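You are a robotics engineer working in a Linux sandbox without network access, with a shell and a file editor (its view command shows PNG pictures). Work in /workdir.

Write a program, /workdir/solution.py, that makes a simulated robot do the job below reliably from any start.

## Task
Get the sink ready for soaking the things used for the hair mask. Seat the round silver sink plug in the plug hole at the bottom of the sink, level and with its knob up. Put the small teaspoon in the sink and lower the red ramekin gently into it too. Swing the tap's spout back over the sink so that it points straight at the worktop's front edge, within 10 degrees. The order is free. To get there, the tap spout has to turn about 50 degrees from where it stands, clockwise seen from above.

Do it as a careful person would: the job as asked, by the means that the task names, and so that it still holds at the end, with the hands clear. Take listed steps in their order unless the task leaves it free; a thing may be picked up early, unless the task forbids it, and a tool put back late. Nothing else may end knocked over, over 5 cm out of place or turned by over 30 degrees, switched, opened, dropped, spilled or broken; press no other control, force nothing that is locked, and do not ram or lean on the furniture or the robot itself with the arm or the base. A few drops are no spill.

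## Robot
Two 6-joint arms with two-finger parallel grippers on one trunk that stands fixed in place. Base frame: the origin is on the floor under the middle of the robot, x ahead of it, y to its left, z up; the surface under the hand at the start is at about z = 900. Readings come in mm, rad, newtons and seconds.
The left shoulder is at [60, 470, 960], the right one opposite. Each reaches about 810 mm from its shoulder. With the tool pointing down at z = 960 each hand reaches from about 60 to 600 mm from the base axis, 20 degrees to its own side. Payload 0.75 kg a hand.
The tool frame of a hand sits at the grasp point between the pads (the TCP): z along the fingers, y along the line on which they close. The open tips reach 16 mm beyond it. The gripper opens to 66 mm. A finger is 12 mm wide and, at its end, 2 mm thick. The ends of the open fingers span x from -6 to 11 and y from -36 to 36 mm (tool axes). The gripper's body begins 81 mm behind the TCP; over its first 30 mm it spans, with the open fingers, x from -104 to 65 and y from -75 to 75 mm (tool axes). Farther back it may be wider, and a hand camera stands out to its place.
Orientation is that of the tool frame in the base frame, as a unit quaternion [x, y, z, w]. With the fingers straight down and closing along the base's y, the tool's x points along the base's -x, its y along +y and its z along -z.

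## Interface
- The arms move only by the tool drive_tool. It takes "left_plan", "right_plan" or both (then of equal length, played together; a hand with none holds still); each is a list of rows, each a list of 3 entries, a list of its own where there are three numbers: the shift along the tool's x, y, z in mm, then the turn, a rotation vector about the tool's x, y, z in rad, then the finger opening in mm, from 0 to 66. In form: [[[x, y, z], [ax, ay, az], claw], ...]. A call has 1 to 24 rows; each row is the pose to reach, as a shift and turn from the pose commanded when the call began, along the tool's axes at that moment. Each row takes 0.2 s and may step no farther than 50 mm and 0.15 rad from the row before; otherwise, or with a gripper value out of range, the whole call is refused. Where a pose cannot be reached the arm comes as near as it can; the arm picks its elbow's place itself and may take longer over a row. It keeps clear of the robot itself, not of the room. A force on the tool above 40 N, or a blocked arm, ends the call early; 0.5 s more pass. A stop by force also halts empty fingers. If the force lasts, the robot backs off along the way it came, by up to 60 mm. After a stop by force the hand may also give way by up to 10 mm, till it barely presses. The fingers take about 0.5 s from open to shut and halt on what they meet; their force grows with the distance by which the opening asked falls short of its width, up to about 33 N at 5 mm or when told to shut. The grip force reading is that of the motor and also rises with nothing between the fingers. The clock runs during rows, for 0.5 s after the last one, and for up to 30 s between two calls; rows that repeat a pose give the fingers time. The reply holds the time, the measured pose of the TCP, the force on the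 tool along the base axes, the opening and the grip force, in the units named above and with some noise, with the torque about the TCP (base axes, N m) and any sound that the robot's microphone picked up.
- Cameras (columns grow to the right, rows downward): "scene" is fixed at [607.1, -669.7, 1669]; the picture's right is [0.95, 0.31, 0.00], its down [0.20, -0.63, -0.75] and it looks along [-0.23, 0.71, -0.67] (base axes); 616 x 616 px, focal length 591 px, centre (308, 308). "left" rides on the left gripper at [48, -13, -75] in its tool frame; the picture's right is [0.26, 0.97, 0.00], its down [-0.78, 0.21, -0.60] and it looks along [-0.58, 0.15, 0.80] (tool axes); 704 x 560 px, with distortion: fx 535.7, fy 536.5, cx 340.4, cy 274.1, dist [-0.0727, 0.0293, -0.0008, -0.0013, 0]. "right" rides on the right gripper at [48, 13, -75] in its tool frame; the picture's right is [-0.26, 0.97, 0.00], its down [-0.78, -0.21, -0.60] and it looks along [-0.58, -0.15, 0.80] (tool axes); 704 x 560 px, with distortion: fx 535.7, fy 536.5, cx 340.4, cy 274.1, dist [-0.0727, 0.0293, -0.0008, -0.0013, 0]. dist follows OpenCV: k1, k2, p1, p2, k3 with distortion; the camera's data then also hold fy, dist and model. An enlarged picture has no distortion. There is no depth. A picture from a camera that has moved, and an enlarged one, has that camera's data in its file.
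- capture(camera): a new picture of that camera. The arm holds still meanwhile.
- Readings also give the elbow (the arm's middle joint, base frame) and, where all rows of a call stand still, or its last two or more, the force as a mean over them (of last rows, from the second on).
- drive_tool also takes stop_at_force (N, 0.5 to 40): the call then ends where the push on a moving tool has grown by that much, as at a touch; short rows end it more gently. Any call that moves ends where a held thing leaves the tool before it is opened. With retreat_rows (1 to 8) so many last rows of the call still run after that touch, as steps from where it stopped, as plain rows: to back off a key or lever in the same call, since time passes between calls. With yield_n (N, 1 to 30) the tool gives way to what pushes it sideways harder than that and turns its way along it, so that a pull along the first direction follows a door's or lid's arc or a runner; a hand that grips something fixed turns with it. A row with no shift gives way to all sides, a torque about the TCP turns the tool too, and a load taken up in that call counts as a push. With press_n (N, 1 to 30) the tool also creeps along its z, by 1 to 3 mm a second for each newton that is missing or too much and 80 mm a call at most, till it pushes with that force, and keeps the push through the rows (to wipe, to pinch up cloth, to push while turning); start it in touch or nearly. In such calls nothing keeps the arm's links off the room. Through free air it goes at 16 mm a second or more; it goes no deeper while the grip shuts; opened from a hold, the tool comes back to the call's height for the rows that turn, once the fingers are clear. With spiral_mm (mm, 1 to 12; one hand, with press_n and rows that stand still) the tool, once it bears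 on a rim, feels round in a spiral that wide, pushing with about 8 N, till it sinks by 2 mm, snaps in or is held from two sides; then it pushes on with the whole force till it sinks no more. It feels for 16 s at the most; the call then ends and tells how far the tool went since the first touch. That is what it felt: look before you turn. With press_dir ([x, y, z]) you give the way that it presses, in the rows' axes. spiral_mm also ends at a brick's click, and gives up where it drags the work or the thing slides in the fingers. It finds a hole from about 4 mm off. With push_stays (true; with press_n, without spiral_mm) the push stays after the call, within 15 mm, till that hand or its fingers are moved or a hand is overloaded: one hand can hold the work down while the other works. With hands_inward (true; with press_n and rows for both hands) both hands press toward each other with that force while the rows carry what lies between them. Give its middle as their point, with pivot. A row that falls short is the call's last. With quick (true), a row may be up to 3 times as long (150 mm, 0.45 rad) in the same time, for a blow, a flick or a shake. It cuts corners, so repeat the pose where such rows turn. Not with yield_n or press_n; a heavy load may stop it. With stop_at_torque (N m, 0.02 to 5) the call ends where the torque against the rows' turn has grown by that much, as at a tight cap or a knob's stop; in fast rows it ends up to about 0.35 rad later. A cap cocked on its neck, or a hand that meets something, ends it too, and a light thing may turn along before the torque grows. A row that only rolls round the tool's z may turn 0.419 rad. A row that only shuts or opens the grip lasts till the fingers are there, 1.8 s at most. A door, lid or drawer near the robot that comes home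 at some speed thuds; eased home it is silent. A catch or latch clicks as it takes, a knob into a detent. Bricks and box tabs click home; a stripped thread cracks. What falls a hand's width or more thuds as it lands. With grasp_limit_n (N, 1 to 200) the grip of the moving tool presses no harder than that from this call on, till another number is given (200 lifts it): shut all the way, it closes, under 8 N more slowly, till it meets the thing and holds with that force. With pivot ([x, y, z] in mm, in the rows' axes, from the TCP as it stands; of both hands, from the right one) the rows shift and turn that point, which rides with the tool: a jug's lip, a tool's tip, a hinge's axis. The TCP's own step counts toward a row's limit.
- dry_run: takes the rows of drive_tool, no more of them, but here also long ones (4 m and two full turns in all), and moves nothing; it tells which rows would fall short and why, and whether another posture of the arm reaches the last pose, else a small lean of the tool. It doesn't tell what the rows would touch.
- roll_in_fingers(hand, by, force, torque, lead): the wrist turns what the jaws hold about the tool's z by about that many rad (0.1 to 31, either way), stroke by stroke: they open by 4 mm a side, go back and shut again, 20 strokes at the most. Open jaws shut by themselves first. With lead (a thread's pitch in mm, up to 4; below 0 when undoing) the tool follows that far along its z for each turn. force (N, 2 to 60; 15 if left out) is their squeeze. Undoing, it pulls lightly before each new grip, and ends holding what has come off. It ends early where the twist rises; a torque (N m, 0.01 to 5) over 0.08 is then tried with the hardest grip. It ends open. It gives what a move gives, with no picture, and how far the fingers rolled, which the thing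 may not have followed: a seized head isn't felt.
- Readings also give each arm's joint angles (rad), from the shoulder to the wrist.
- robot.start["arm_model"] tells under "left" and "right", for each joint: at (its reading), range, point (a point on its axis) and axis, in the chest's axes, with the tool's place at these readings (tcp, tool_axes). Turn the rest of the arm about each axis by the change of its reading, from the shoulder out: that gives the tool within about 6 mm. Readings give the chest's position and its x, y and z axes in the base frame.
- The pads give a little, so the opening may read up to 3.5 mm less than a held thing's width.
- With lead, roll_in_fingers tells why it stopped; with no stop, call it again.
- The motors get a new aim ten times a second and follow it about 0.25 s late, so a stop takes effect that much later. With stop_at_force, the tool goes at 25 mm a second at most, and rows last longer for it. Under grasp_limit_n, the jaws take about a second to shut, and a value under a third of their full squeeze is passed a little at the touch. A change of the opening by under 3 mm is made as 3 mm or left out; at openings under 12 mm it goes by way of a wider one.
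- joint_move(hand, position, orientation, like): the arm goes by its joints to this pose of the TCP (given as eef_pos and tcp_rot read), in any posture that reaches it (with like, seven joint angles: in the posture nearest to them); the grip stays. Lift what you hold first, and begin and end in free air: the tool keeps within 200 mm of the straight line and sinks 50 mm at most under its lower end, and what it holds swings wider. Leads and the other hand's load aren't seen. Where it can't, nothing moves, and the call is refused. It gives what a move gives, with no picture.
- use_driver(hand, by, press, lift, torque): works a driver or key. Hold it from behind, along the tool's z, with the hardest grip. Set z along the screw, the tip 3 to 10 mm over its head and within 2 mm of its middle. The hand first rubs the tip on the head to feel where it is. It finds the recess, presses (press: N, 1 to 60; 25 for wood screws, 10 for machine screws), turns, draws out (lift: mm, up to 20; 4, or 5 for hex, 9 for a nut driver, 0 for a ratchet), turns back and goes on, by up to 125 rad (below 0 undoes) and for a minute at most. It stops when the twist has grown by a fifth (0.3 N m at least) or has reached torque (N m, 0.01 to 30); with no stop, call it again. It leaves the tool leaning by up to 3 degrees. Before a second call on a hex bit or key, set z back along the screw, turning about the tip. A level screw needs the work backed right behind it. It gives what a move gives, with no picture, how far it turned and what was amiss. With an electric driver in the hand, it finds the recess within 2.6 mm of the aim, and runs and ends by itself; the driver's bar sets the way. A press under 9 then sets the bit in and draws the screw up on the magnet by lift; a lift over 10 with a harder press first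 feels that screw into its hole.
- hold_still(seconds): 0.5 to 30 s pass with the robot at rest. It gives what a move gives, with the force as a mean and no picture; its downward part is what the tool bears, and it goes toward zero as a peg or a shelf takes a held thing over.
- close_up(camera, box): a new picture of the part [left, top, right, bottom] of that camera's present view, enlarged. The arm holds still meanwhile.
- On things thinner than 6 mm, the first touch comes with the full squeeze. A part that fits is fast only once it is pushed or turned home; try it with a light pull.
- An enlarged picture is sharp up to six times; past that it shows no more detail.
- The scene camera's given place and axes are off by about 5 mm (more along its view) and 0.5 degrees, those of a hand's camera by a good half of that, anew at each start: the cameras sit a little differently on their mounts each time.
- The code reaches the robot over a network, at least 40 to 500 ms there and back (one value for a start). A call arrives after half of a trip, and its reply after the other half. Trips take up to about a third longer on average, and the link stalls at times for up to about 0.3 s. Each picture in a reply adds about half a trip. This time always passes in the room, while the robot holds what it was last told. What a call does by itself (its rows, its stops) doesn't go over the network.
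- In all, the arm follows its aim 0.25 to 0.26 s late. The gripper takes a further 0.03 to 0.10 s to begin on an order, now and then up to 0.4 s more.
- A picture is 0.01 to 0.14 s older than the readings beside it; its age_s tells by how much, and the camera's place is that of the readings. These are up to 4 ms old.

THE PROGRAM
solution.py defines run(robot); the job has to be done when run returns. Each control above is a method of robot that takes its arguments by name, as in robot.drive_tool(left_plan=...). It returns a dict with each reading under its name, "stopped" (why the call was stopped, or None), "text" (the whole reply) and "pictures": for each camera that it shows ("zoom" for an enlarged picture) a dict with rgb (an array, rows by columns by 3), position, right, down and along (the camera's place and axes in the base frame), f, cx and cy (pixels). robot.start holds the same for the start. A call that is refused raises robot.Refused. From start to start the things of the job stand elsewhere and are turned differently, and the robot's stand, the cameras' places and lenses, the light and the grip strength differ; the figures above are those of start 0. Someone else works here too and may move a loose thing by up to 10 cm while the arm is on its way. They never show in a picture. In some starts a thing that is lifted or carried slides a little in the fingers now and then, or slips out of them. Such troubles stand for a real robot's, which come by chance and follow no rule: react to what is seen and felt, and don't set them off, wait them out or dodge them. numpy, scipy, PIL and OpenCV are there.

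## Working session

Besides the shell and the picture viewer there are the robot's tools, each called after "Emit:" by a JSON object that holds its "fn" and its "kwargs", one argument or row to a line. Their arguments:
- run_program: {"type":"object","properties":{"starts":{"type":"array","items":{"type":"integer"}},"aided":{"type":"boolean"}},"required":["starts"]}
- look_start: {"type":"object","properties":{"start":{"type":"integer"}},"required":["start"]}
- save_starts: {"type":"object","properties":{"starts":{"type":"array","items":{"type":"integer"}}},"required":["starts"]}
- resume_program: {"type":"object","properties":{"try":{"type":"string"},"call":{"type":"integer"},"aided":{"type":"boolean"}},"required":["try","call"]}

Start 0 reads:
clock: 0.0
left_eef_pos: [300.7, 470.5, 1158.4]
left_tcp_rot: [0.001, 1.0, 0.0, -0.002]
left_wrist_force: [-0.2, 0.0, -0.2]
left_wrist_torque: [0.06, -0.03, 0.03]
left_opening: 66.0
left_gripper_force: 0.0
left_joint angles: [0.0, -0.337, 0.0, 1.585, 0.0, 1.899, -0.003]
left_elbow: [17.0, 470.0, 1262.8]
right_eef_pos: [300.3, -469.9, 1158.2]
right_tcp_rot: [0.002, 1.0, 0.001, -0.003]
right_wrist_force: [-0.5, 0.7, -0.3]
right_wrist_torque: [0.01, -0.01, 0.02]
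right_opening: 66.0
right_gripper_force: 0.1
right_joint angles: [-0.002, -0.337, 0.0, 1.585, 0.002, 1.901, 0.002]
right_elbow: [17.0, -470.0, 1263.1]
chest position: [-0.1, -0.1, 960.1]
chest axes: [[1.0, 0.0, 0.0], [0.0, 1.0, 0.0], [0.0, 0.0, 1.0]]
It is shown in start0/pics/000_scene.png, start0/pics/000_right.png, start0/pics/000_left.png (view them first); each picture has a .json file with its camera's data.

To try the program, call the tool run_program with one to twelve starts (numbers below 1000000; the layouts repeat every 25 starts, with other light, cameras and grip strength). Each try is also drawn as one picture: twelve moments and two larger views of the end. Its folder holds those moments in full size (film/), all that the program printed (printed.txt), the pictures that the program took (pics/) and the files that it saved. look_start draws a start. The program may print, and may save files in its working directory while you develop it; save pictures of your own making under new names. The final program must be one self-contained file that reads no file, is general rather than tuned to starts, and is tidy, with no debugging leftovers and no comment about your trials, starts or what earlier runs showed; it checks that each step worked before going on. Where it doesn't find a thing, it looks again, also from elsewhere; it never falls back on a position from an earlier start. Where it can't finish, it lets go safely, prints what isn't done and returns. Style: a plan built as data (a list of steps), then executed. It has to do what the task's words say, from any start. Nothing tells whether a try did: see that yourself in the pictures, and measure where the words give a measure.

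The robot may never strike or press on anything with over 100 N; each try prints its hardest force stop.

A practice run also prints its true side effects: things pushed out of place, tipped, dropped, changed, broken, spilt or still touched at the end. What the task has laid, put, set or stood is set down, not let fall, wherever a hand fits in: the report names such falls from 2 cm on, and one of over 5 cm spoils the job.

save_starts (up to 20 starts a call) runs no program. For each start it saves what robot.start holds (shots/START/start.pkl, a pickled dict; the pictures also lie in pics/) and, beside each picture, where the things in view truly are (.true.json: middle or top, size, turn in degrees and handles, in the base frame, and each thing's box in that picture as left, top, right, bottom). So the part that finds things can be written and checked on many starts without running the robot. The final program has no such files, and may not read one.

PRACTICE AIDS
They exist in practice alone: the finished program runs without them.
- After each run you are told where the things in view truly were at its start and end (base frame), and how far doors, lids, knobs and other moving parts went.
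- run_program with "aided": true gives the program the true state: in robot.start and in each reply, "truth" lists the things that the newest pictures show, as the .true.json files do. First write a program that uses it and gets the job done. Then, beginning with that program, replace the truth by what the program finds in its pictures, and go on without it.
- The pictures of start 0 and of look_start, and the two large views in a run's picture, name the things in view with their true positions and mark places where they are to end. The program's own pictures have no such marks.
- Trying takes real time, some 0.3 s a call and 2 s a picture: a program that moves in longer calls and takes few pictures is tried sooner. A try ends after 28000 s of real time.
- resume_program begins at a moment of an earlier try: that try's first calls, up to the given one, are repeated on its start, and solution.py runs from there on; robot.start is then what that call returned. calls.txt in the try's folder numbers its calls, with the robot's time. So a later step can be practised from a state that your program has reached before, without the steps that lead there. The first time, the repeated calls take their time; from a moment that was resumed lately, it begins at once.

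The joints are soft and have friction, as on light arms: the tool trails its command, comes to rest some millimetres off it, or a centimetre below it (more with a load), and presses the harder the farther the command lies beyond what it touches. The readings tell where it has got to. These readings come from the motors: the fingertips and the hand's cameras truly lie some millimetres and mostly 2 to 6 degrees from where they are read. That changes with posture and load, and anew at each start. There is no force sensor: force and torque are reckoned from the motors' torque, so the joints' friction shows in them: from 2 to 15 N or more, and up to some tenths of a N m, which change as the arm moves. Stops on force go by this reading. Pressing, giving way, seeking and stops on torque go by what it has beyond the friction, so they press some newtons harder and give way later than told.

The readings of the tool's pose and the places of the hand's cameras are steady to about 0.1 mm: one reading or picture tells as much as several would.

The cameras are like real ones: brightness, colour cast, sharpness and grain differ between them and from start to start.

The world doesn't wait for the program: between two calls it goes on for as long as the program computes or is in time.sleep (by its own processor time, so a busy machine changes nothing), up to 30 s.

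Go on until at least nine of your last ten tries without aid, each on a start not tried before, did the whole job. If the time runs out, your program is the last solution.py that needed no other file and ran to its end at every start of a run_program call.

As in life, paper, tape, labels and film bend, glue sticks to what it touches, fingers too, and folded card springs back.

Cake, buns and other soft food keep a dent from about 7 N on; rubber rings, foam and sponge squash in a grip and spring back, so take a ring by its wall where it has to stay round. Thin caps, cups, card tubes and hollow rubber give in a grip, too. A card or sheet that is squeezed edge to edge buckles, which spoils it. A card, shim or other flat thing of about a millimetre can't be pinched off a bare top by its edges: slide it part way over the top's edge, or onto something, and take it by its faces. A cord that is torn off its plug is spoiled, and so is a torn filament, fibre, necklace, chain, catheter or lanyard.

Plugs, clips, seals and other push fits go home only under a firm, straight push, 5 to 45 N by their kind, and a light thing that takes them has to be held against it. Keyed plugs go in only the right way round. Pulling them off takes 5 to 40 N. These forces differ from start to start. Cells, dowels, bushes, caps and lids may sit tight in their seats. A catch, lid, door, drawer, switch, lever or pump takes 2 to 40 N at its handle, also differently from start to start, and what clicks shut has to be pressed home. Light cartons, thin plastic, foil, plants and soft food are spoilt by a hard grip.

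```bash
cd /workdir && ls -laR . | head -50 && cat start0/pics/*.json; nproc; free -g; python3 -V
```

```text
.:
total 16
drwxr-xr-x  4 agent agent 4096 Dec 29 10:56 .
drwxr-xr-x 22 root  root  4096 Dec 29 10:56 ..
drwxr-xr-x  2 agent agent 4096 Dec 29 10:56 pics
drwxr-xr-x  3 agent agent 4096 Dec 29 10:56 start0

./pics:
total 8
drwxr-xr-x 2 agent agent 4096 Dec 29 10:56 .
drwxr-xr-x 4 agent agent 4096 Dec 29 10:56 ..

./start0:
total 12
drwxr-xr-x 3 agent agent 4096 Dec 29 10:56 .
drwxr-xr-x 4 agent agent 4096 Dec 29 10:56 ..
drwxr-xr-x 2 agent agent 4096 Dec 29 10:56 pics

./start0/pics:
total 1528
drwxr-xr-x 2 agent agent   4096 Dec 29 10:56 .
drwxr-xr-x 3 agent agent   4096 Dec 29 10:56 ..
-rw-r--r-- 1 agent agent    275 Jan  1  1970 000_left.json
-rw-r--r-- 1 agent agent 453544 Jan  1  1970 000_left.png
-rw-r--r-- 1 agent agent    278 Jan  1  1970 000_right.json
-rw-r--r-- 1 agent agent 527355 Jan  1  1970 000_right.png
-rw-r--r-- 1 agent agent    196 Jan  1  1970 000_scene.json
-rw-r--r-- 1 agent agent 561070 Jan  1  1970 000_scene.png
{"position": [252.7, 457.5, 1233.0], "right": [-0.2536, 0.9672, 0.0015], "down": [0.7786, 0.2033, 0.5938], "along": [0.574, 0.1518, -0.8047], "f": 535.7, "cx": 340.4, "cy": 274.1, "fy": 536.5, "dist": [-0.0727, 0.0293, -0.0008, -0.0013, 0], "model": "radial", "age_s": 0.119}{"position": [253.3, -456.9, 1233.0], "right": [0.2602, 0.9655, 0.0002], "down": [0.7787, -0.2099, 0.5912], "along": [0.5709, -0.1538, -0.8065], "f": 535.7, "cx": 340.4, "cy": 274.1, "fy": 536.5, "dist": [-0.0727, 0.0293, -0.0008, -0.0013, 0], "model": "radial", "age_s": 0.134}{"position": [607.1, -669.7, 1669.0], "right": [0.9518, 0.3068, 0.0], "down": [0.2043, -0.6336, -0.7462], "along": [-0.2289, 0.7102, -0.6658], "f": 590.8, "cx": 308.0, "cy": 308.0, "age_s":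 0.105}2
               total        used        free      shared  buff/cache   available
Mem:               3           0           3           0           0           3
Swap:              0           0           0
Python 3.13.15
```

View /workdir/start0/pics/000_scene.png

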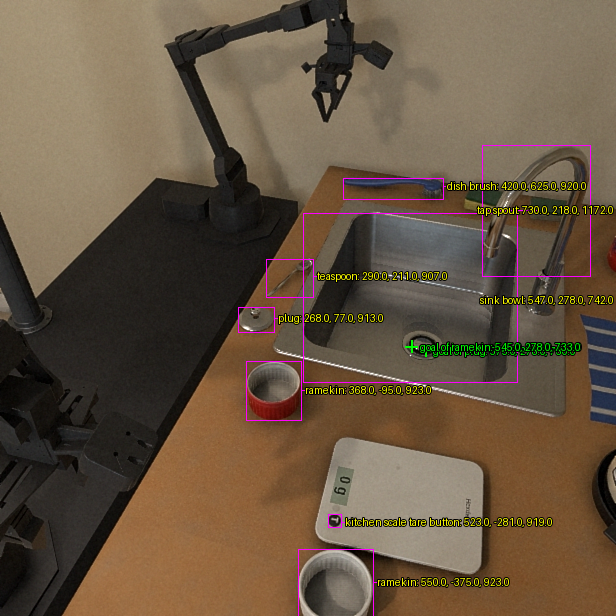

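View /workdir/start0/pics/000_right.png

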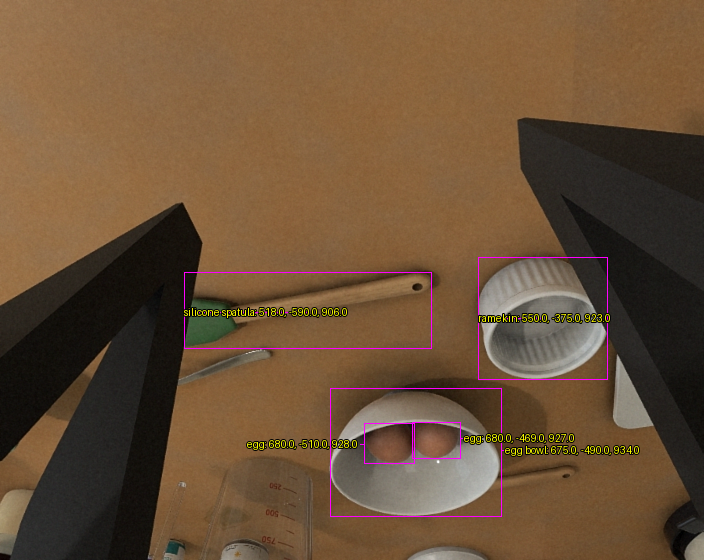

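View /workdir/start0/pics/000_left.png

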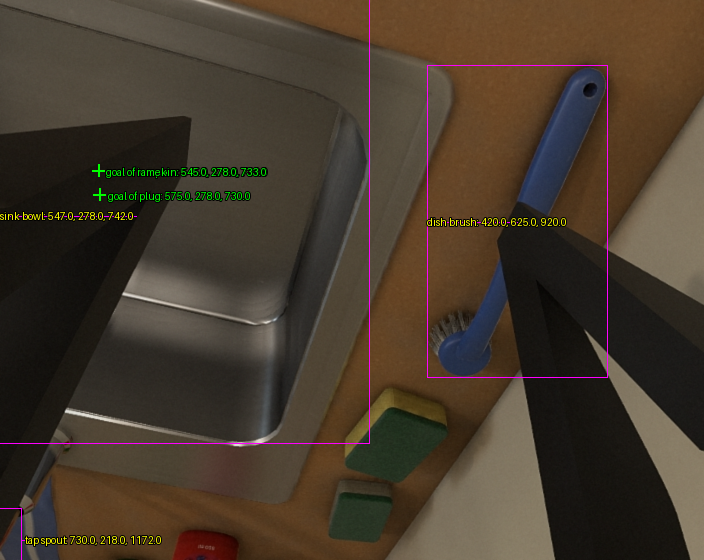

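Emit:
{"fn": "save_starts", "kwargs": {
  "starts": [0,1,2,3,4,5,6,7,8,9,10,11,12,13,14,15,16,17,18,19]
}}

```text
shots/0: start.pkl, pics/000_scene.true.json, pics/000_right.true.json, pics/000_left.true.json
shots/1: start.pkl, pics/000_scene.true.json, pics/000_right.true.json, pics/000_left.true.json
shots/2: start.pkl, pics/000_scene.true.json, pics/000_right.true.json, pics/000_left.true.json
shots/3: start.pkl, pics/000_scene.true.json, pics/000_right.true.json, pics/000_left.true.json
shots/4: start.pkl, pics/000_scene.true.json, pics/000_right.true.json, pics/000_left.true.json
shots/5: start.pkl, pics/000_scene.true.json, pics/000_right.true.json, pics/000_left.true.json
shots/6: start.pkl, pics/000_scene.true.json, pics/000_right.true.json, pics/000_left.true.json
shots/7: start.pkl, pics/000_scene.true.json, pics/000_right.true.json, pics/000_left.true.json
shots/8: start.pkl, pics/000_scene.true.json, pics/000_right.true.json, pics/000_left.true.json
shots/9: start.pkl, pics/000_scene.true.json, pics/000_right.true.json, pics/000_left.true.json
shots/10: start.pkl, pics/000_scene.true.json, pics/000_right.true.json, pics/000_left.true.json
shots/11: start.pkl, pics/000_scene.true.json, pics/000_right.true.json, pics/000_left.true.json
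shots/12: start.pkl, pics/000_scene.true.json, pics/000_right.true.json, pics/000_left.true.json
shots/13: start.pkl, pics/000_scene.true.json, pics/000_right.true.json, pics/000_left.true.json
shots/14: start.pkl, pics/000_scene.true.json, pics/000_right.true.json, pics/000_left.true.json
shots/15: start.pkl, pics/000_scene.true.json, pics/000_right.true.json, pics/000_left.true.json
shots/16: start.pkl, pics/000_scene.true.json, pics/000_right.true.json, pics/000_left.true.json
shots/17: start.pkl, pics/000_scene.true.json, pics/000_right.true.json, pics/000_left.true.json
shots/18: start.pkl, pics/000_scene.true.json, pics/000_right.true.json, pics/000_left.true.json
shots/19: start.pkl, pics/000_scene.true.json, pics/000_right.true.json, pics/000_left.true.json
```

```bash
cd /workdir && ls -R shots | head -40; cat shots/0/pics/*scene*.true.json; pip list 2>/dev/null
```

```text
shots:
0
1
10
11
12
13
14
15
16
17
18
19
2
3
4
5
6
7
8
9

shots/0:
pics
start.pkl

shots/0/pics:
000_left.json
000_left.png
000_left.true.json
000_right.json
000_right.png
000_right.true.json
000_scene.json
000_scene.png
000_scene.true.json

shots/1:
pics
start.pkl
{"time_s": 0.0, "things": [{"name": "plug", "centre": [268.0, 77.0, 913.0], "size": [68.0, 68.0, 27.0], "yaw": 179.0, "tilt": 0, "foot_top_z": [900.0, 927.0], "handles": [[268.0, 77.0, 922.0]], "box": [238, 307, 274, 332]}, {"name": "kitchen sink plug hole", "top": [575.0, 278.0, 730.0], "size": [24.0, 24.0], "yaw": -90.0}, {"name": "teaspoon", "centre": [290.0, 211.0, 907.0], "size": [140.0, 29.0, 14.0], "yaw": 68.0, "tilt": 0, "foot_top_z": [900.0, 914.0], "handles": [[283.0, 193.0, 907.0]], "box": [266, 259, 313, 297]}, {"name": "sink bowl", "centre": [547.0, 278.0, 742.0], "size": [468.0, 381.0, 316.0], "yaw": -90.0, "tilt":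 0, "foot_top_z": [584.0, 900.0], "box": [303, 213, 517, 382]}, {"name": "ramekin", "centre": [368.0, -95.0, 923.0], "size": [90.0, 88.0, 46.0], "yaw": 171.0, "tilt": 0, "foot_top_z": [900.0, 946.0], "box": [246, 361, 301, 420]}, {"name": "tap spout", "centre": [730.0, 218.0, 1172.0], "handles": [[658.0, 132.0, 1136.0]], "moves": "turns", "axis": [0.0, 0.0, 1.0], "pivot": [780.0, 278.0, 992.0], "now": 50.0, "shut_open": [0.0, 60.0], "box": [482, 145, 590, 276]}, {"name": "dish brush", "centre": [420.0, 625.0, 920.0], "size": [250.0, 50.0, 39.0], "yaw": 2.0, "tilt": 0, "foot_top_z": [900.0, 939.0], "handles": [[355.0, 622.0, 913.0]], "box": [343, 178, 443, 199]}, {"name": "ramekin", "centre": [550.0, -375.0, 923.0], "size": [90.0, 88.0, 46.0], "yaw": -90.0, "tilt": 0, "foot_top_z": [900.0, 946.0], "box": [298, 549, 373, 616]}, {"name": "silicone spatula", "centre": [518.0, -590.0, 906.0], "size": [266.0, 54.0, 13.0], "yaw": -87.0, "tilt": 0, "foot_top_z": [900.0, 913.0], "handles": [[515.0, -541.0, 907.0]]}, {"name": "kitchen scale tare button", "centre": [523.0, -281.0, 919.0], "handles": [[523.0, -281.0, 921.0]], "moves": "slides", "axis": [0.0, 0.0, -1.0], "now": -0.0, "shut_open": [0.0, 2.0], "box": [328, 514, 341, 527]}, {"name": "egg bowl", "centre": [675.0, -490.0, 934.0], "size": [150.0, 148.0, 68.0], "yaw": -90.0, "tilt": 0, "foot_top_z": [900.0, 968.0]}, {"name": "egg", "centre": [680.0, -469.0, 927.0], "size": [43.0, 43.0, 57.0], "yaw": 84.0, "tilt": 104, "foot_top_z": [891.0, 964.0]}, {"name": "egg", "centre": [680.0, -510.0, 928.0], "size": [43.0, 43.0, 57.0], "yaw": -83.0, "tilt": 96, "foot_top_z": [898.0, 958.0]}]}
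```

Emit:
{"fn": "save_starts", "kwargs": {
  "starts": [20,21,22,23,24,25,26,27,28,29,30,31,32,33,34,35,36,37,38,39]
}}

```text
shots/20: start.pkl, pics/000_scene.true.json, pics/000_right.true.json, pics/000_left.true.json
shots/21: start.pkl, pics/000_scene.true.json, pics/000_right.true.json, pics/000_left.true.json
shots/22: start.pkl, pics/000_scene.true.json, pics/000_right.true.json, pics/000_left.true.json
shots/23: start.pkl, pics/000_scene.true.json, pics/000_right.true.json, pics/000_left.true.json
shots/24: start.pkl, pics/000_scene.true.json, pics/000_right.true.json, pics/000_left.true.json
shots/25: start.pkl, pics/000_scene.true.json, pics/000_right.true.json, pics/000_left.true.json
shots/26: start.pkl, pics/000_scene.true.json, pics/000_right.true.json, pics/000_left.true.json
shots/27: start.pkl, pics/000_scene.true.json, pics/000_right.true.json, pics/000_left.true.json
shots/28: start.pkl, pics/000_scene.true.json, pics/000_right.true.json, pics/000_left.true.json
shots/29: start.pkl, pics/000_scene.true.json, pics/000_right.true.json, pics/000_left.true.json
shots/30: start.pkl, pics/000_scene.true.json, pics/000_right.true.json, pics/000_left.true.json
shots/31: start.pkl, pics/000_scene.true.json, pics/000_right.true.json, pics/000_left.true.json
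shots/32: start.pkl, pics/000_scene.true.json, pics/000_right.true.json, pics/000_left.true.json
shots/33: start.pkl, pics/000_scene.true.json, pics/000_right.true.json, pics/000_left.true.json
shots/34: start.pkl, pics/000_scene.true.json, pics/000_right.true.json, pics/000_left.true.json
shots/35: start.pkl, pics/000_scene.true.json, pics/000_right.true.json, pics/000_left.true.json
shots/36: start.pkl, pics/000_scene.true.json, pics/000_right.true.json, pics/000_left.true.json
shots/37: start.pkl, pics/000_scene.true.json, pics/000_right.true.json, pics/000_left.true.json
shots/38: start.pkl, pics/000_scene.true.json, pics/000_right.true.json, pics/000_left.true.json
shots/39: start.pkl, pics/000_scene.true.json, pics/000_right.true.json, pics/000_left.true.json
```

```bash
cd /workdir && cat > /tmp/a.py <<'E'
import pickle,json,numpy as np
from PIL import Image
s=pickle.load(open('shots/0/start.pkl','rb'))
for k,v in s.items():
    if k=='pictures':
        for c,p in v.items(): print(c,{a:(b if a!='rgb' else b.shape) for a,b in p.items()})
    else: print(k,v)
for i in range(40):
    t=json.load(open(f'shots/{i}/pics/000_scene.true.json'))['things']
    s=pickle.load(open(f'shots/{i}/start.pkl','rb'))
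    o=[]
    for x in t:
        n=x['name']
        if n in('plug','teaspoon','ramekin'): o.append(f"{n[:4]} {[int(a) for a in x['centre']]} y{x['yaw']:.0f}")
        if n=='kitchen sink plug hole': o.append(f"hole {[int(a) for a in x['top']]} {x['yaw']}")
        if n=='tap spout': o.append(f"tap {[int(a) for a in x['pivot']]} {x['now']}")
    print(i,' | '.join(sorted(o)))
for k in range(2):
    im=Image.new('RGB',(616*4//1,616*3))
    for i in range(12):
        s=pickle.load(open(f'shots/{i+12*k}/start.pkl','rb'))
        im.paste(Image.fromarray(s['pictures']['scene']['rgb']),((i%4)*616,(i//4)*616))
    im.resize((1848,1386)).save(f'/tmp/m{k}.png')
E
python3 /tmp/a.py; python3 -c "import cv2,scipy,numpy;print(cv2.__version__,scipy.__version__,numpy.__version__)"; python3 -c "import torch"; python3 -c "import matplotlib"; which gcc
```

```text
stopped None
text clock: 0.0
left_eef_pos: [300.7, 470.5, 1158.4]
left_tcp_rot: [0.001, 1.0, 0.0, -0.002]
left_wrist_force: [-0.2, 0.0, -0.2]
left_wrist_torque: [0.06, -0.03, 0.03]
left_opening: 66.0
left_gripper_force: 0.0
left_joint angles: [0.0, -0.337, 0.0, 1.585, 0.0, 1.899, -0.003]
left_elbow: [17.0, 470.0, 1262.8]
right_eef_pos: [300.3, -469.9, 1158.2]
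right_tcp_rot: [0.002, 1.0, 0.001, -0.003]
right_wrist_force: [-0.5, 0.7, -0.3]
right_wrist_torque: [0.01, -0.01, 0.02]
right_opening: 66.0
right_gripper_force: 0.1
right_joint angles: [-0.002, -0.337, 0.0, 1.585, 0.002, 1.901, 0.002]
right_elbow: [17.0, -470.0, 1263.1]
chest position: [-0.1, -0.1, 960.1]
chest axes: [[1.0, 0.0, 0.0], [0.0, 1.0, 0.0], [0.0, 0.0, 1.0]]
clock 0.0
left_eef_pos [300.7, 470.5, 1158.4]
left_tcp_rot [0.001, 1.0, 0.0, -0.002]
left_wrist_force [-0.2, 0.0, -0.2]
left_wrist_torque [0.06, -0.03, 0.03]
left_opening 66.0
left_gripper_force 0.0
left_joint angles [0.0, -0.337, 0.0, 1.585, 0.0, 1.899, -0.003]
left_elbow [17.0, 470.0, 1262.8]
right_eef_pos [300.3, -469.9, 1158.2]
right_tcp_rot [0.002, 1.0, 0.001, -0.003]
right_wrist_force [-0.5, 0.7, -0.3]
right_wrist_torque [0.01, -0.01, 0.02]
right_opening 66.0
right_gripper_force 0.1
right_joint angles [-0.002, -0.337, 0.0, 1.585, 0.002, 1.901, 0.002]
right_elbow [17.0, -470.0, 1263.1]
chest position [-0.1, -0.1, 960.1]
chest axes [[1.0, 0.0, 0.0], [0.0, 1.0, 0.0], [0.0, 0.0, 1.0]]
scene {'position': array([ 607.1, -669.7, 1669. ]), 'right': array([0.9518, 0.3068, 0.    ]), 'down': array([ 0.2043, -0.6336, -0.7462]), 'along': array([-0.2289,  0.7102, -0.6658]), 'f': 590.8, 'cx': 308.0, 'cy': 308.0, 'age_s': 0.105, 'rgb': (616, 616, 3)}
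right {'position': array([ 253.3, -456.9, 1233. ]), 'right': array([2.602e-01, 9.655e-01, 2.000e-04]), 'down': array([ 0.7787, -0.2099,  0.5912]), 'along': array([ 0.5709, -0.1538, -0.8065]), 'f': 535.7, 'cx': 340.4, 'cy': 274.1, 'fy': 536.5, 'dist': array([-0.0727,  0.0293, -0.0008, -0.0013,  0.    ]), 'model': 'radial', 'age_s': 0.134, 'rgb': (560, 704, 3)}
left {'position': array([ 252.7,  457.5, 1233. ]), 'right': array([-0.2536,  0.9672,  0.0015]), 'down': array([0.7786, 0.2033, 0.5938]), 'along': array([ 0.574 ,  0.1518, -0.8047]), 'f': 535.7, 'cx': 340.4, 'cy': 274.1, 'fy': 536.5, 'dist': array([-0.0727,  0.0293, -0.0008, -0.0013,  0.    ]), 'model': 'radial', 'age_s': 0.119, 'rgb': (560, 704, 3)}
arm_model {'left': {'at': [-0.00087, -0.33685, 0.0, 1.58424, -0.00052, 1.89892, -0.00349], 'range': [[-3.05433, 3.05433], [-1.81514, 1.22173], [0.0, 0.0], [0.03491, 3.10669], [-3.05433, 3.05433], [-1.8326, 2.19911], [-3.05433, 3.05433]], 'point': [[60.0, 470.0, -48.0], [60.0, 470.0, 0.0], [60.0, 470.0, 0.0], [17.0, 470.0, 302.8], [206.7, 470.1, 366.4], [301.5, 470.2, 398.2], [301.0, 470.2, 293.4]], 'axis': [[0.0, 0.0, -1.0], [-0.0008, 1.0, 0.0], [0.0, 0.0, 0.0], [-0.0008, 1.0, 0.0], [-0.9482, -0.0008, -0.3178], [-0.0009, 1.0, 0.0004], [0.0048, -0.0004, 1.0]], 'slides': [False, False, False, False, False, False, False], 'tcp': [300.6, 470.3, 198.4], 'tool_axes': [[-1.0, 0.0018, 0.004], [0.0018, 1.0, 0.0004], [-0.004, 0.0004, -1.0]]}, 'right': {'at': [-0.00087, -0.3365, 0.0, 1.58458, 0.00157, 1.90084, 0.00244], 'range': [[-3.05433, 3.05433], [-1.81514, 1.22173], [0.0, 0.0], [0.03491, 3.10669], [-3.05433, 3.05433], [-1.8326, 2.19911], [-3.05433, 3.05433]], 'point': [[60.0, -470.0, -48.1], [60.0, -470.0, 0.0], [60.0, -470.0, 0.0], [17.2, -470.0, 302.8], [206.8, -470.1, 366.3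], [301.7, -470.2, 398.0], [300.9, -470.1, 293.2]], 'axis': [[0.0, 0.0, 1.0], [0.0009, 1.0, 0.0], [0.0, 0.0, 0.0], [0.0009, 1.0, 0.0], [0.9484, -0.0009, 0.3171], [0.0004, 1.0, 0.0015], [-0.0074, 0.0015, -1.0]], 'slides': [False, False, False, False, False, False, False], 'tcp': [300.3, -469.9, 198.2], 'tool_axes': [[-1.0, 0.0036, 0.0067], [0.0037, 1.0, 0.0015], [-0.0067, 0.0015, -1.0]]}}
0 hole [575, 278, 730] -90.0 | plug [268, 77, 913] y179 | rame [368, -95, 923] y171 | rame [550, -375, 923] y-90 | tap [780, 278, 992] 50.0 | teas [290, 211, 907] y68
1 hole [575, 278, 730] -90.0 | plug [271, 147, 913] y-42 | rame [305, -96, 923] y157 | rame [550, -375, 923] y-90 | tap [780, 278, 992] 50.0 | teas [286, 443, 907] y-98
2 hole [575, 278, 730] -90.0 | plug [278, 157, 913] y-112 | rame [342, -122, 923] y-80 | rame [550, -375, 923] y-90 | tap [780, 278, 992] 50.0 | teas [270, 277, 907] y-129
3 hole [625, 328, 730] -90.0 | plug [314, 142, 913] y-96 | rame [410, -19, 923] y149 | rame [600, -325, 923] y-90 | tap [830, 328, 992] 50.0 | teas [327, 303, 907] y111
4 hole [575, 228, 730] -90.0 | plug [271, 171, 913] y121 | rame [272, 2, 923] y4 | rame [550, -425, 923] y-90 | tap [780, 228, 992] 50.0 | teas [265, 410, 907] y107
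5 hole [575, 278, 730] -90.0 | plug [275, 124, 913] y-9 | rame [342, -146, 923] y129 | rame [550, -375, 923] y-90 | tap [780, 278, 992] 50.0 | teas [277, 263, 908] y43
6 hole [575, 278, 730] -90.0 | plug [258, 144, 913] y-83 | rame [355, -57, 923] y-25 | rame [550, -375, 923] y-90 | tap [780, 278, 992] 50.0 | teas [276, 332, 907] y-82
7 hole [575, 278, 730] -90.0 | plug [281, 131, 913] y-163 | rame [282, -85, 923] y-117 | rame [550, -375, 923] y-90 | tap [780, 278, 992] 50.0 | teas [276, 286, 907] y-116
8 hole [625, 328, 730] -90.0 | plug [324, 204, 913] y-97 | rame [393, -28, 923] y-115 | rame [600, -325, 923] y-90 | tap [830, 328, 992] 50.0 | teas [343, 327, 907] y-96
9 hole [575, 328, 730] -90.0 | plug [265, 118, 913] y-157 | rame [322, -77, 923] y-63 | rame [550, -325, 923] y-90 | tap [780, 328, 992] 50.0 | teas [265, 293, 907] y117
10 hole [575, 278, 730] -90.0 | plug [268, 52, 913] y-81 | rame [359, -69, 923] y-26 | rame [550, -375, 923] y-90 | tap [780, 278, 992] 50.0 | teas [291, 347, 907] y-101
11 hole [575, 278, 730] -90.0 | plug [278, 232, 913] y-98 | rame [306, -49, 923] y43 | rame [550, -375, 923] y-90 | tap [780, 278, 992] 50.0 | teas [296, 393, 907] y79
12 hole [575, 328, 730] -90.0 | plug [272, 173, 913] y-46 | rame [306, -30, 923] y107 | rame [550, -325, 923] y-90 | tap [780, 328, 992] 50.0 | teas [281, 455, 907] y-114
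13 hole [575, 228, 730] -90.0 | plug [268, 195, 913] y140 | rame [274, 72, 923] y-100 | rame [550, -425, 923] y-90 | tap [780, 228, 992] 50.0 | teas [280, 405, 907] y111
14 hole [575, 328, 730] -90.0 | plug [285, 225, 913] y61 | rame [276, 4, 923] y59 | rame [550, -325, 923] y-90 | tap [780, 328, 992] 50.0 | teas [296, 387, 907] y-92
15 hole [575, 278, 730] -90.0 | plug [283, 66, 913] y-43 | rame [285, -59, 923] y105 | rame [550, -375, 923] y-90 | tap [780, 278, 992] 50.0 | teas [275, 221, 907] y-107
16 hole [575, 278, 730] -90.0 | plug [276, 144, 913] y112 | rame [319, -76, 923] y84 | rame [550, -375, 923] y-90 | tap [780, 278, 992] 50.0 | teas [271, 288, 908] y-135
17 hole [575, 228, 730] -90.0 | plug [258, 39, 913] y-178 | rame [371, -97, 923] y-24 | rame [550, -425, 923] y-90 | tap [780, 228, 992] 50.0 | teas [288, 318, 907] y-80
18 hole [575, 328, 730] -90.0 | plug [294, 205, 915] y-179 | rame [287, 9, 923] y59 | rame [550, -325, 923] y-90 | tap [780, 328, 992] 50.0 | teas [283, 413, 907] y66
19 hole [575, 228, 730] -90.0 | plug [286, 50, 913] y97 | rame [349, -158, 923] y5 | rame [550, -425, 923] y-90 | tap [780, 228, 992] 50.0 | teas [249, 231, 907] y-80
20 hole [575, 278, 730] -90.0 | plug [280, 64, 913] y-31 | rame [356, -111, 923] y-157 | rame [550, -375, 923] y-90 | tap [780, 278, 992] 50.0 | teas [275, 292, 907] y127
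21 hole [575, 278, 730] -90.0 | plug [272, 171, 913] y134 | rame [283, -31, 923] y13 | rame [550, -375, 923] y-90 | tap [780, 278, 992] 50.0 | teas [275, 412, 907] y-50
22 hole [575, 278, 730] -90.0 | plug [277, 256, 913] y-179 | rame [350, -57, 923] y-169 | rame [550, -375, 923] y-90 | tap [780, 278, 992] 50.0 | teas [278, 392, 907] y-50
23 hole [575, 278, 730] -90.0 | plug [267, 117, 913] y136 | rame [291, -76, 923] y141 | rame [550, -375, 923] y-90 | tap [780, 278, 992] 50.0 | teas [269, 348, 907] y121
24 hole [575, 278, 730] -90.0 | plug [265, 125, 913] y-117 | rame [317, -124, 923] y-92 | rame [550, -375, 923] y-90 | tap [780, 278, 992] 50.0 | teas [266, 321, 907] y-94
25 hole [575, 278, 730] -90.0 | plug [268, 77, 913] y179 | rame [368, -95, 923] y171 | rame [550, -375, 923] y-90 | tap [780, 278, 992] 50.0 | teas [290, 211, 907] y68
26 plug [271, 147, 913] y-42 | rame [305, -96, 923] y157 | rame [550, -375, 923] y-90 | tap [780, 278, 992] 50.0 | teas [286, 443, 907] y-98
27 hole [575, 278, 730] -90.0 | plug [278, 157, 913] y-112 | rame [342, -122, 923] y-80 | rame [550, -375, 923] y-90 | tap [780, 278, 992] 50.0 | teas [270, 277, 907] y-129
28 hole [625, 328, 730] -90.0 | plug [314, 142, 913] y-96 | rame [410, -19, 923] y149 | rame [600, -325, 923] y-90 | tap [830, 328, 992] 50.0 | teas [327, 303, 907] y111
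29 hole [575, 228, 730] -90.0 | plug [271, 171, 913] y121 | rame [272, 2, 923] y4 | rame [550, -425, 923] y-90 | tap [780, 228, 992] 50.0 | teas [265, 410, 907] y107
30 hole [575, 278, 730] -90.0 | plug [275, 124, 913] y-9 | rame [342, -146, 923] y129 | rame [550, -375, 923] y-90 | tap [780, 278, 992] 50.0 | teas [277, 263, 908] y43
31 hole [575, 278, 730] -90.0 | plug [258, 144, 913] y-83 | rame [355, -57, 923] y-25 | rame [550, -375, 923] y-90 | tap [780, 278, 992] 50.0 | teas [276, 332, 907] y-82
32 hole [575, 278, 730] -90.0 | plug [281, 131, 913] y-163 | rame [282, -85, 923] y-117 | rame [550, -375, 923] y-90 | tap [780, 278, 992] 50.0 | teas [276, 286, 907] y-116
33 hole [625, 328, 730] -90.0 | plug [324, 204, 913] y-97 | rame [393, -28, 923] y-115 | rame [600, -325, 923] y-90 | tap [830, 328, 992] 50.0 | teas [343, 327, 907] y-96
34 hole [575, 328, 730] -90.0 | plug [265, 118, 913] y-157 | rame [322, -77, 923] y-63 | rame [550, -325, 923] y-90 | tap [780, 328, 992] 50.0 | teas [265, 293, 907] y117
35 hole [575, 278, 730] -90.0 | plug [268, 52, 913] y-81 | rame [359, -69, 923] y-26 | rame [550, -375, 923] y-90 | tap [780, 278, 992] 50.0 | teas [291, 347, 907] y-101
36 hole [575, 278, 730] -90.0 | plug [278, 232, 913] y-98 | rame [306, -49, 923] y43 | rame [550, -375, 923] y-90 | tap [780, 278, 992] 50.0 | teas [296, 393, 907] y79
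37 hole [575, 328, 730] -90.0 | plug [272, 173, 913] y-46 | rame [306, -30, 923] y107 | rame [550, -325, 923] y-90 | tap [780, 328, 992] 50.0 | teas [281, 455, 907] y-114
38 hole [575, 228, 730] -90.0 | plug [268, 195, 913] y140 | rame [274, 72, 923] y-100 | rame [550, -425, 923] y-90 | tap [780, 228, 992] 50.0 | teas [280, 405, 907] y111
39 hole [575, 328, 730] -90.0 | plug [285, 225, 913] y61 | rame [276, 4, 923] y59 | rame [550, -325, 923] y-90 | tap [780, 328, 992] 50.0 | teas [296, 387, 907] y-92
4.12.0 1.16.1 2.3.5Traceback (most recent call last):
  File "<string>", line 1, in <module>
    import torch
ModuleNotFoundError: No module named 'torch'
Traceback (most recent call last):
  File "<string>", line 1, in <module>
    import matplotlib
ModuleNotFoundError: No module named 'matplotlib'
which: no gcc in (/usr/local/sbin:/usr/local/bin:/usr/sbin:/usr/bin:/sbin:/bin)
```

View /tmp/m0.png

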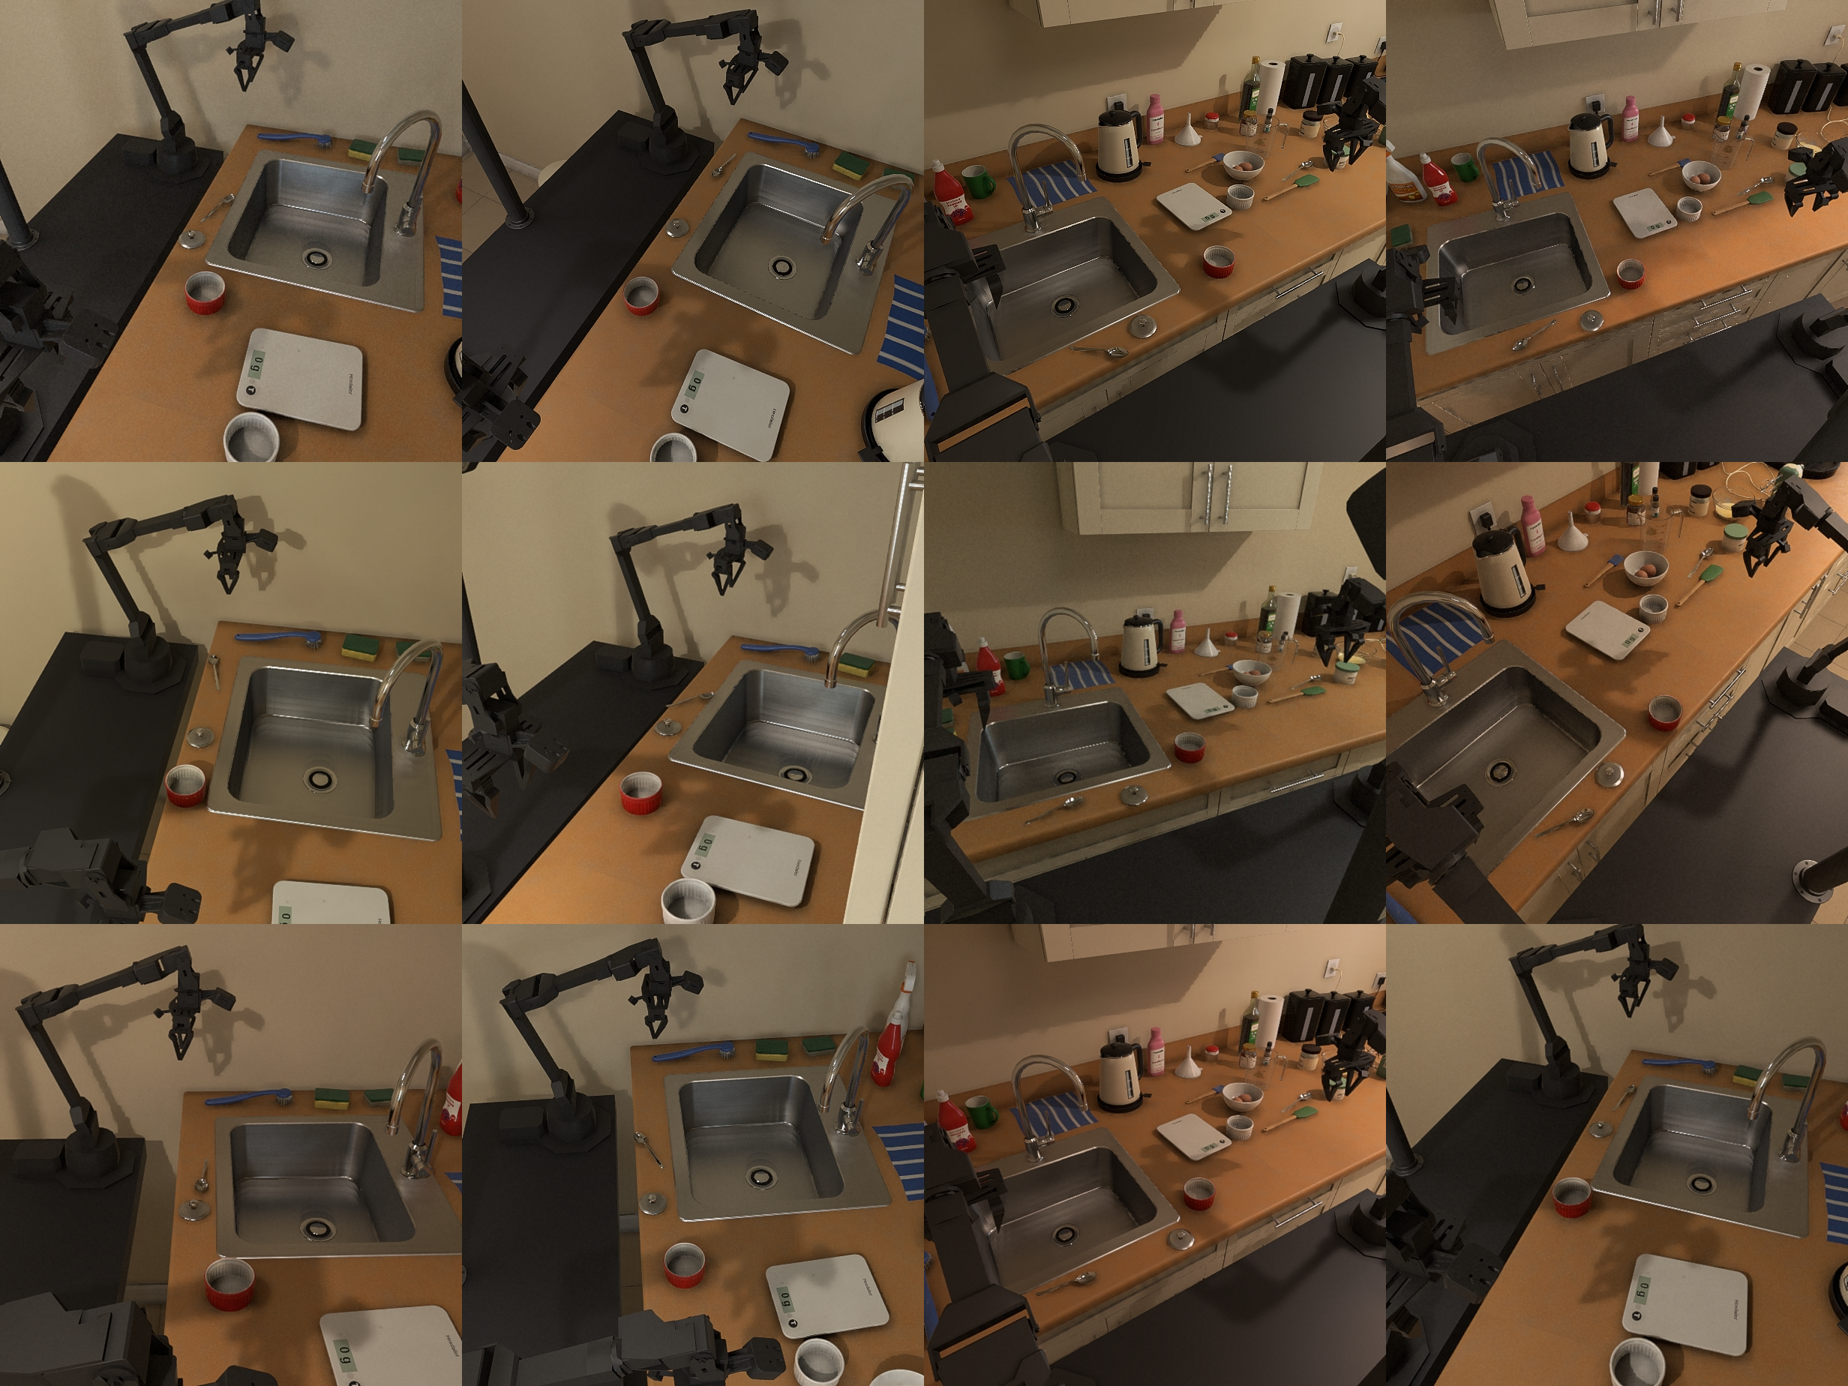

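View /tmp/m1.png

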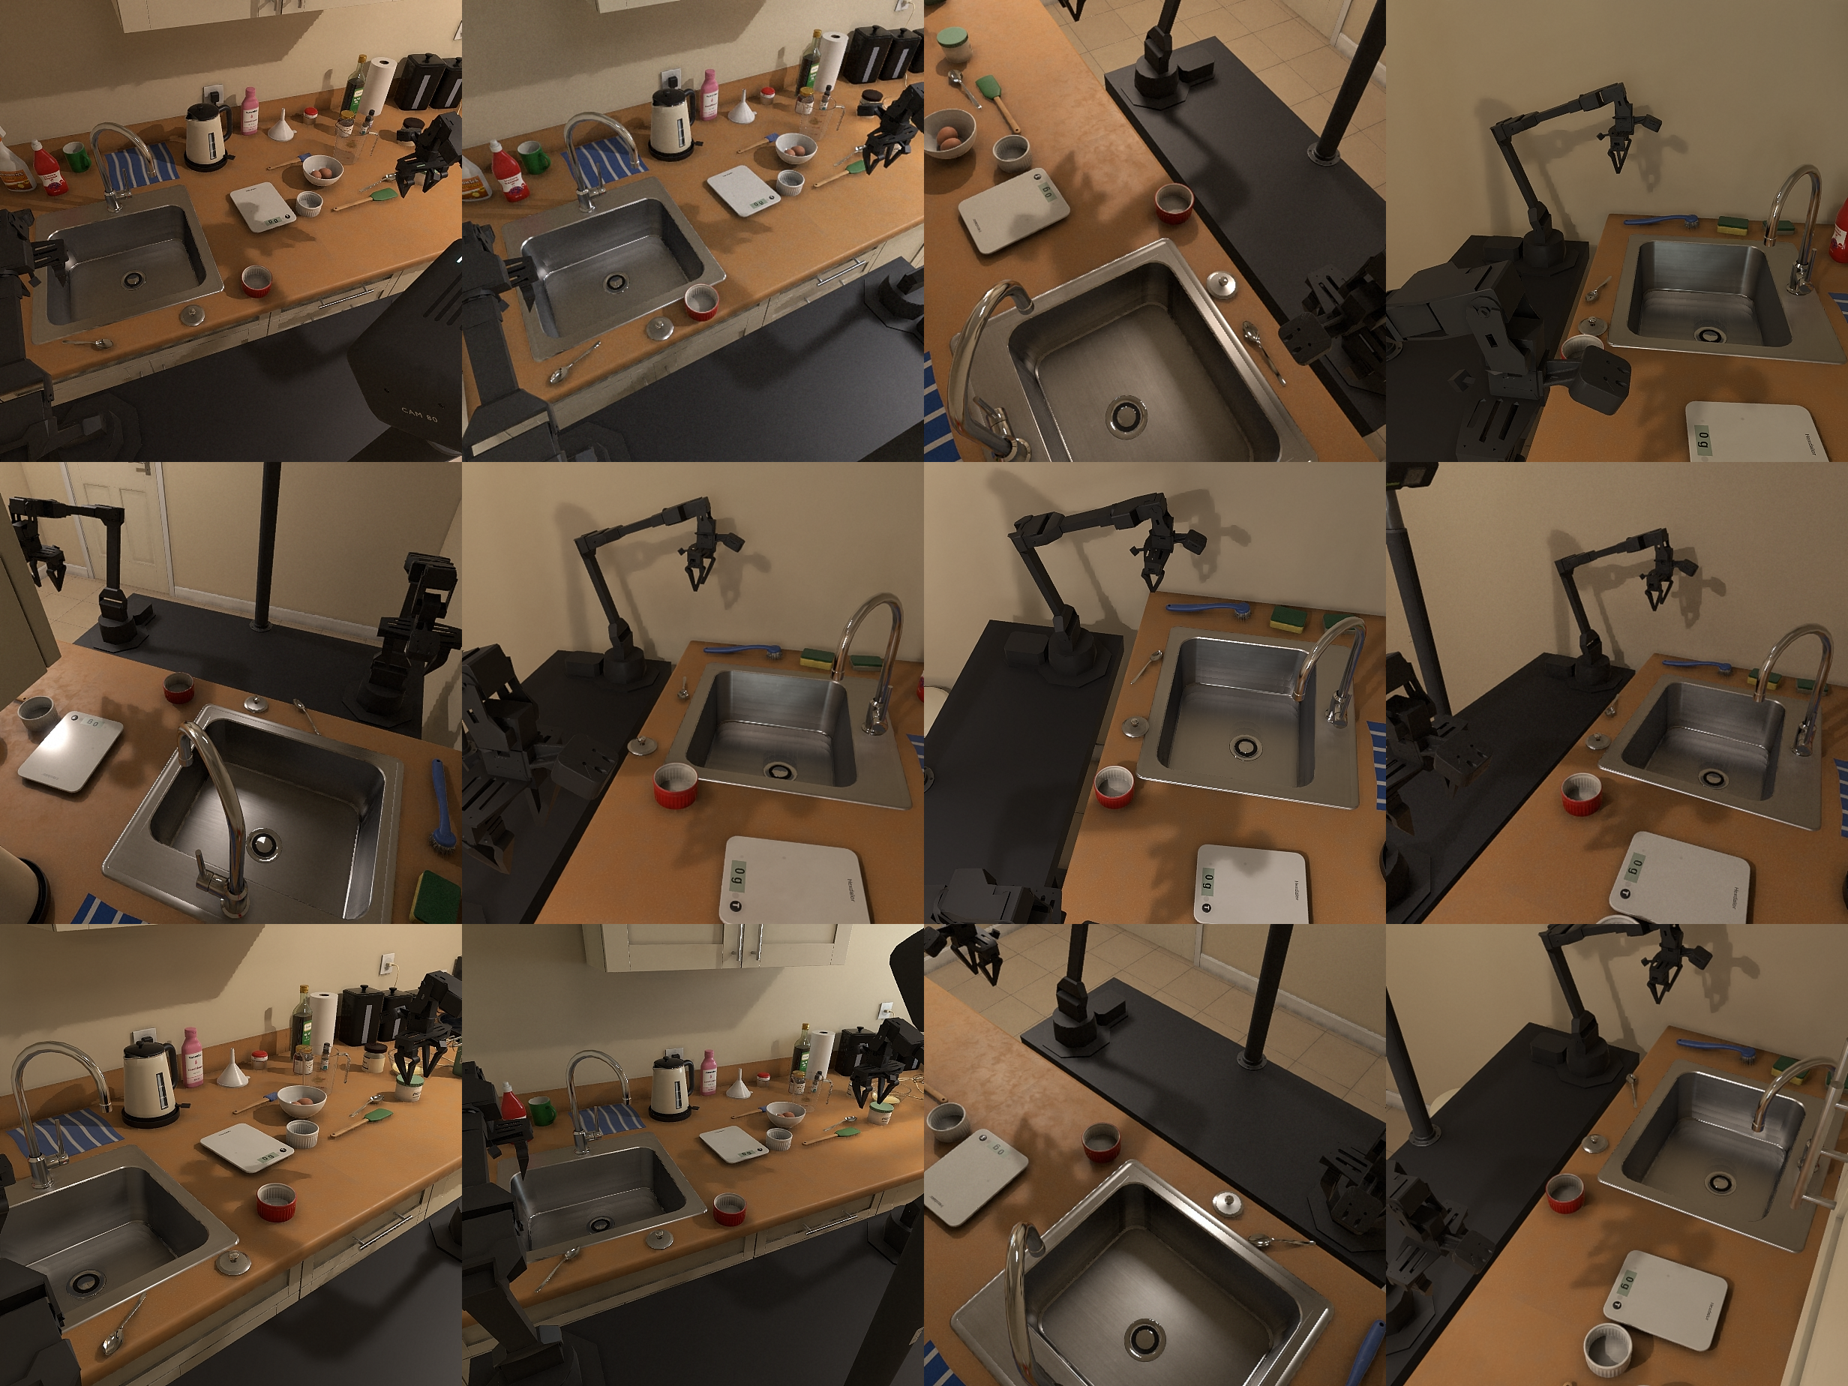

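```bash
mkdir -p /workdir/dev && cd /workdir && cat > dev/base.py <<'E'
import numpy as np, cv2, pickle, time
from scipy.spatial.transform import Rotation as Rot
def orient(yaw, tilt=0.0, roll=0.0):
    R0=np.diag([-1.,1,-1])
    return Rot.from_euler('z',yaw,degrees=True).as_matrix()@Rot.from_euler('y',-tilt,degrees=True).as_matrix()@R0@Rot.from_euler('z',roll,degrees=True).as_matrix()
class A:
    def __init__(s,robot):
        s.r=robot; s.last=robot.start; s.open={'left':66,'right':66}; s.log=[]
    def pose(s,h='left'):
        return np.array(s.last[h+'_eef_pos']), Rot.from_quat(s.last[h+'_tcp_rot']).as_matrix()
    def note(s,tag,r):
        s.last={**s.last,**r}
        s.log.append((tag,r)); 
    def move(s,p,R=None,h='left',op=None,step=30,hold=0,**kw):
        p0,R0=s.pose(h)
        if R is None: R=R0
        if op is not None: s.open[h]=op
        d=R0.T@(np.array(p,float)-p0); w=Rot.from_matrix(R0.T@R).as_rotvec()
        n=int(min(24-hold,max(1,np.ceil(np.linalg.norm(d)/step),np.ceil(np.linalg.norm(w)/0.12))))
        rows=[[(d*k/n).tolist(),(w*k/n).tolist(),s.open[h]] for k in range(1,n+1)]
        rows+=[rows[-1]]*hold
        r=s.r.drive_tool(**{h+'_plan':rows},**kw); s.note('move',r)
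        p1,R1=s.pose(h)
        print('move',np.round(p,1),'err',np.round(p1-p,1),np.round(Rot.from_matrix(R1@R.T).as_rotvec(degrees=True),2),'F',r[h+'_wrist_force'],'op',r[h+'_opening'],r[h+'_gripper_force'],r['stopped'],list(r['pictures']),r['clock'])
        return r
    def cap(s,c,tag='cap'):
        r=s.r.capture(camera=c); s.note(tag,r); return r
    def zoom(s,c,box,tag='zoom'):
        r=s.r.close_up(camera=c,box=box); s.note(tag,r); return r
    def save(s):
        pickle.dump((s.r.start,s.log),open('log.pkl','wb'))
def proj(c,P):
    d=np.asarray(P,float)-c['position']
    x,y,z=d@c['right'],d@c['down'],d@c['along']
    return np.array([c['cx']+c['f']*x/z,c['cy']+c['f']*y/z])
def boxat(c,P,half):
    u=proj(c,P); H,W=c['rgb'].shape[:2]
    u=np.clip(u,[half,half],[W-half,H-half])
    return [int(u[0]-half),int(u[1]-half),int(u[0]+half),int(u[1]+half)]
E
cat dev/base.py > solution.py; cat >> solution.py <<'E'
def run(robot):
    a=A(robot)
    sc=robot.start['pictures']['scene']
    print(robot.start.keys())
    r=a.zoom('scene',boxat(sc,[268,77,913],45)); print(r['text']); print({k:(v if k!='rgb' else v.shape) for k,v in r['pictures']['zoom'].items()})
    a.zoom('scene',boxat(sc,[575,278,730],45))
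    a.zoom('scene',boxat(sc,[750,230,1060],110))
    a.zoom('scene',boxat(sc,[320,470,1280],90))
    r=a.move([250,250,1100],orient(-50)); print(r['text']); print(r.get('truth'))
    r=a.move([250,250,1100],orient(-50))
    a.cap('left')
    r=a.move([262,90,980],orient(-62))
    r=a.move([262,90,980],orient(-62))
    r=a.cap('left'); print(r['text'])
    a.zoom('left',boxat(r['pictures']['left'],[268,77,913],150))
    a.cap('scene')
    a.zoom('scene',boxat(sc,[262,90,1080],110))
    r=a.move([275,215,980],orient(-50))
    a.cap('left')
    r=a.move([450,300,1000],orient(-20))
    a.cap('left')
    r=a.move([520,290,860],orient(-20))
    r=a.cap('left')
    a.zoom('left',boxat(r['pictures']['left'],[575,278,730],150))
    a.cap('scene')
    r=a.move([450,300,1100],orient(-20))
    a.save()
E
```

```text
(no output)
```

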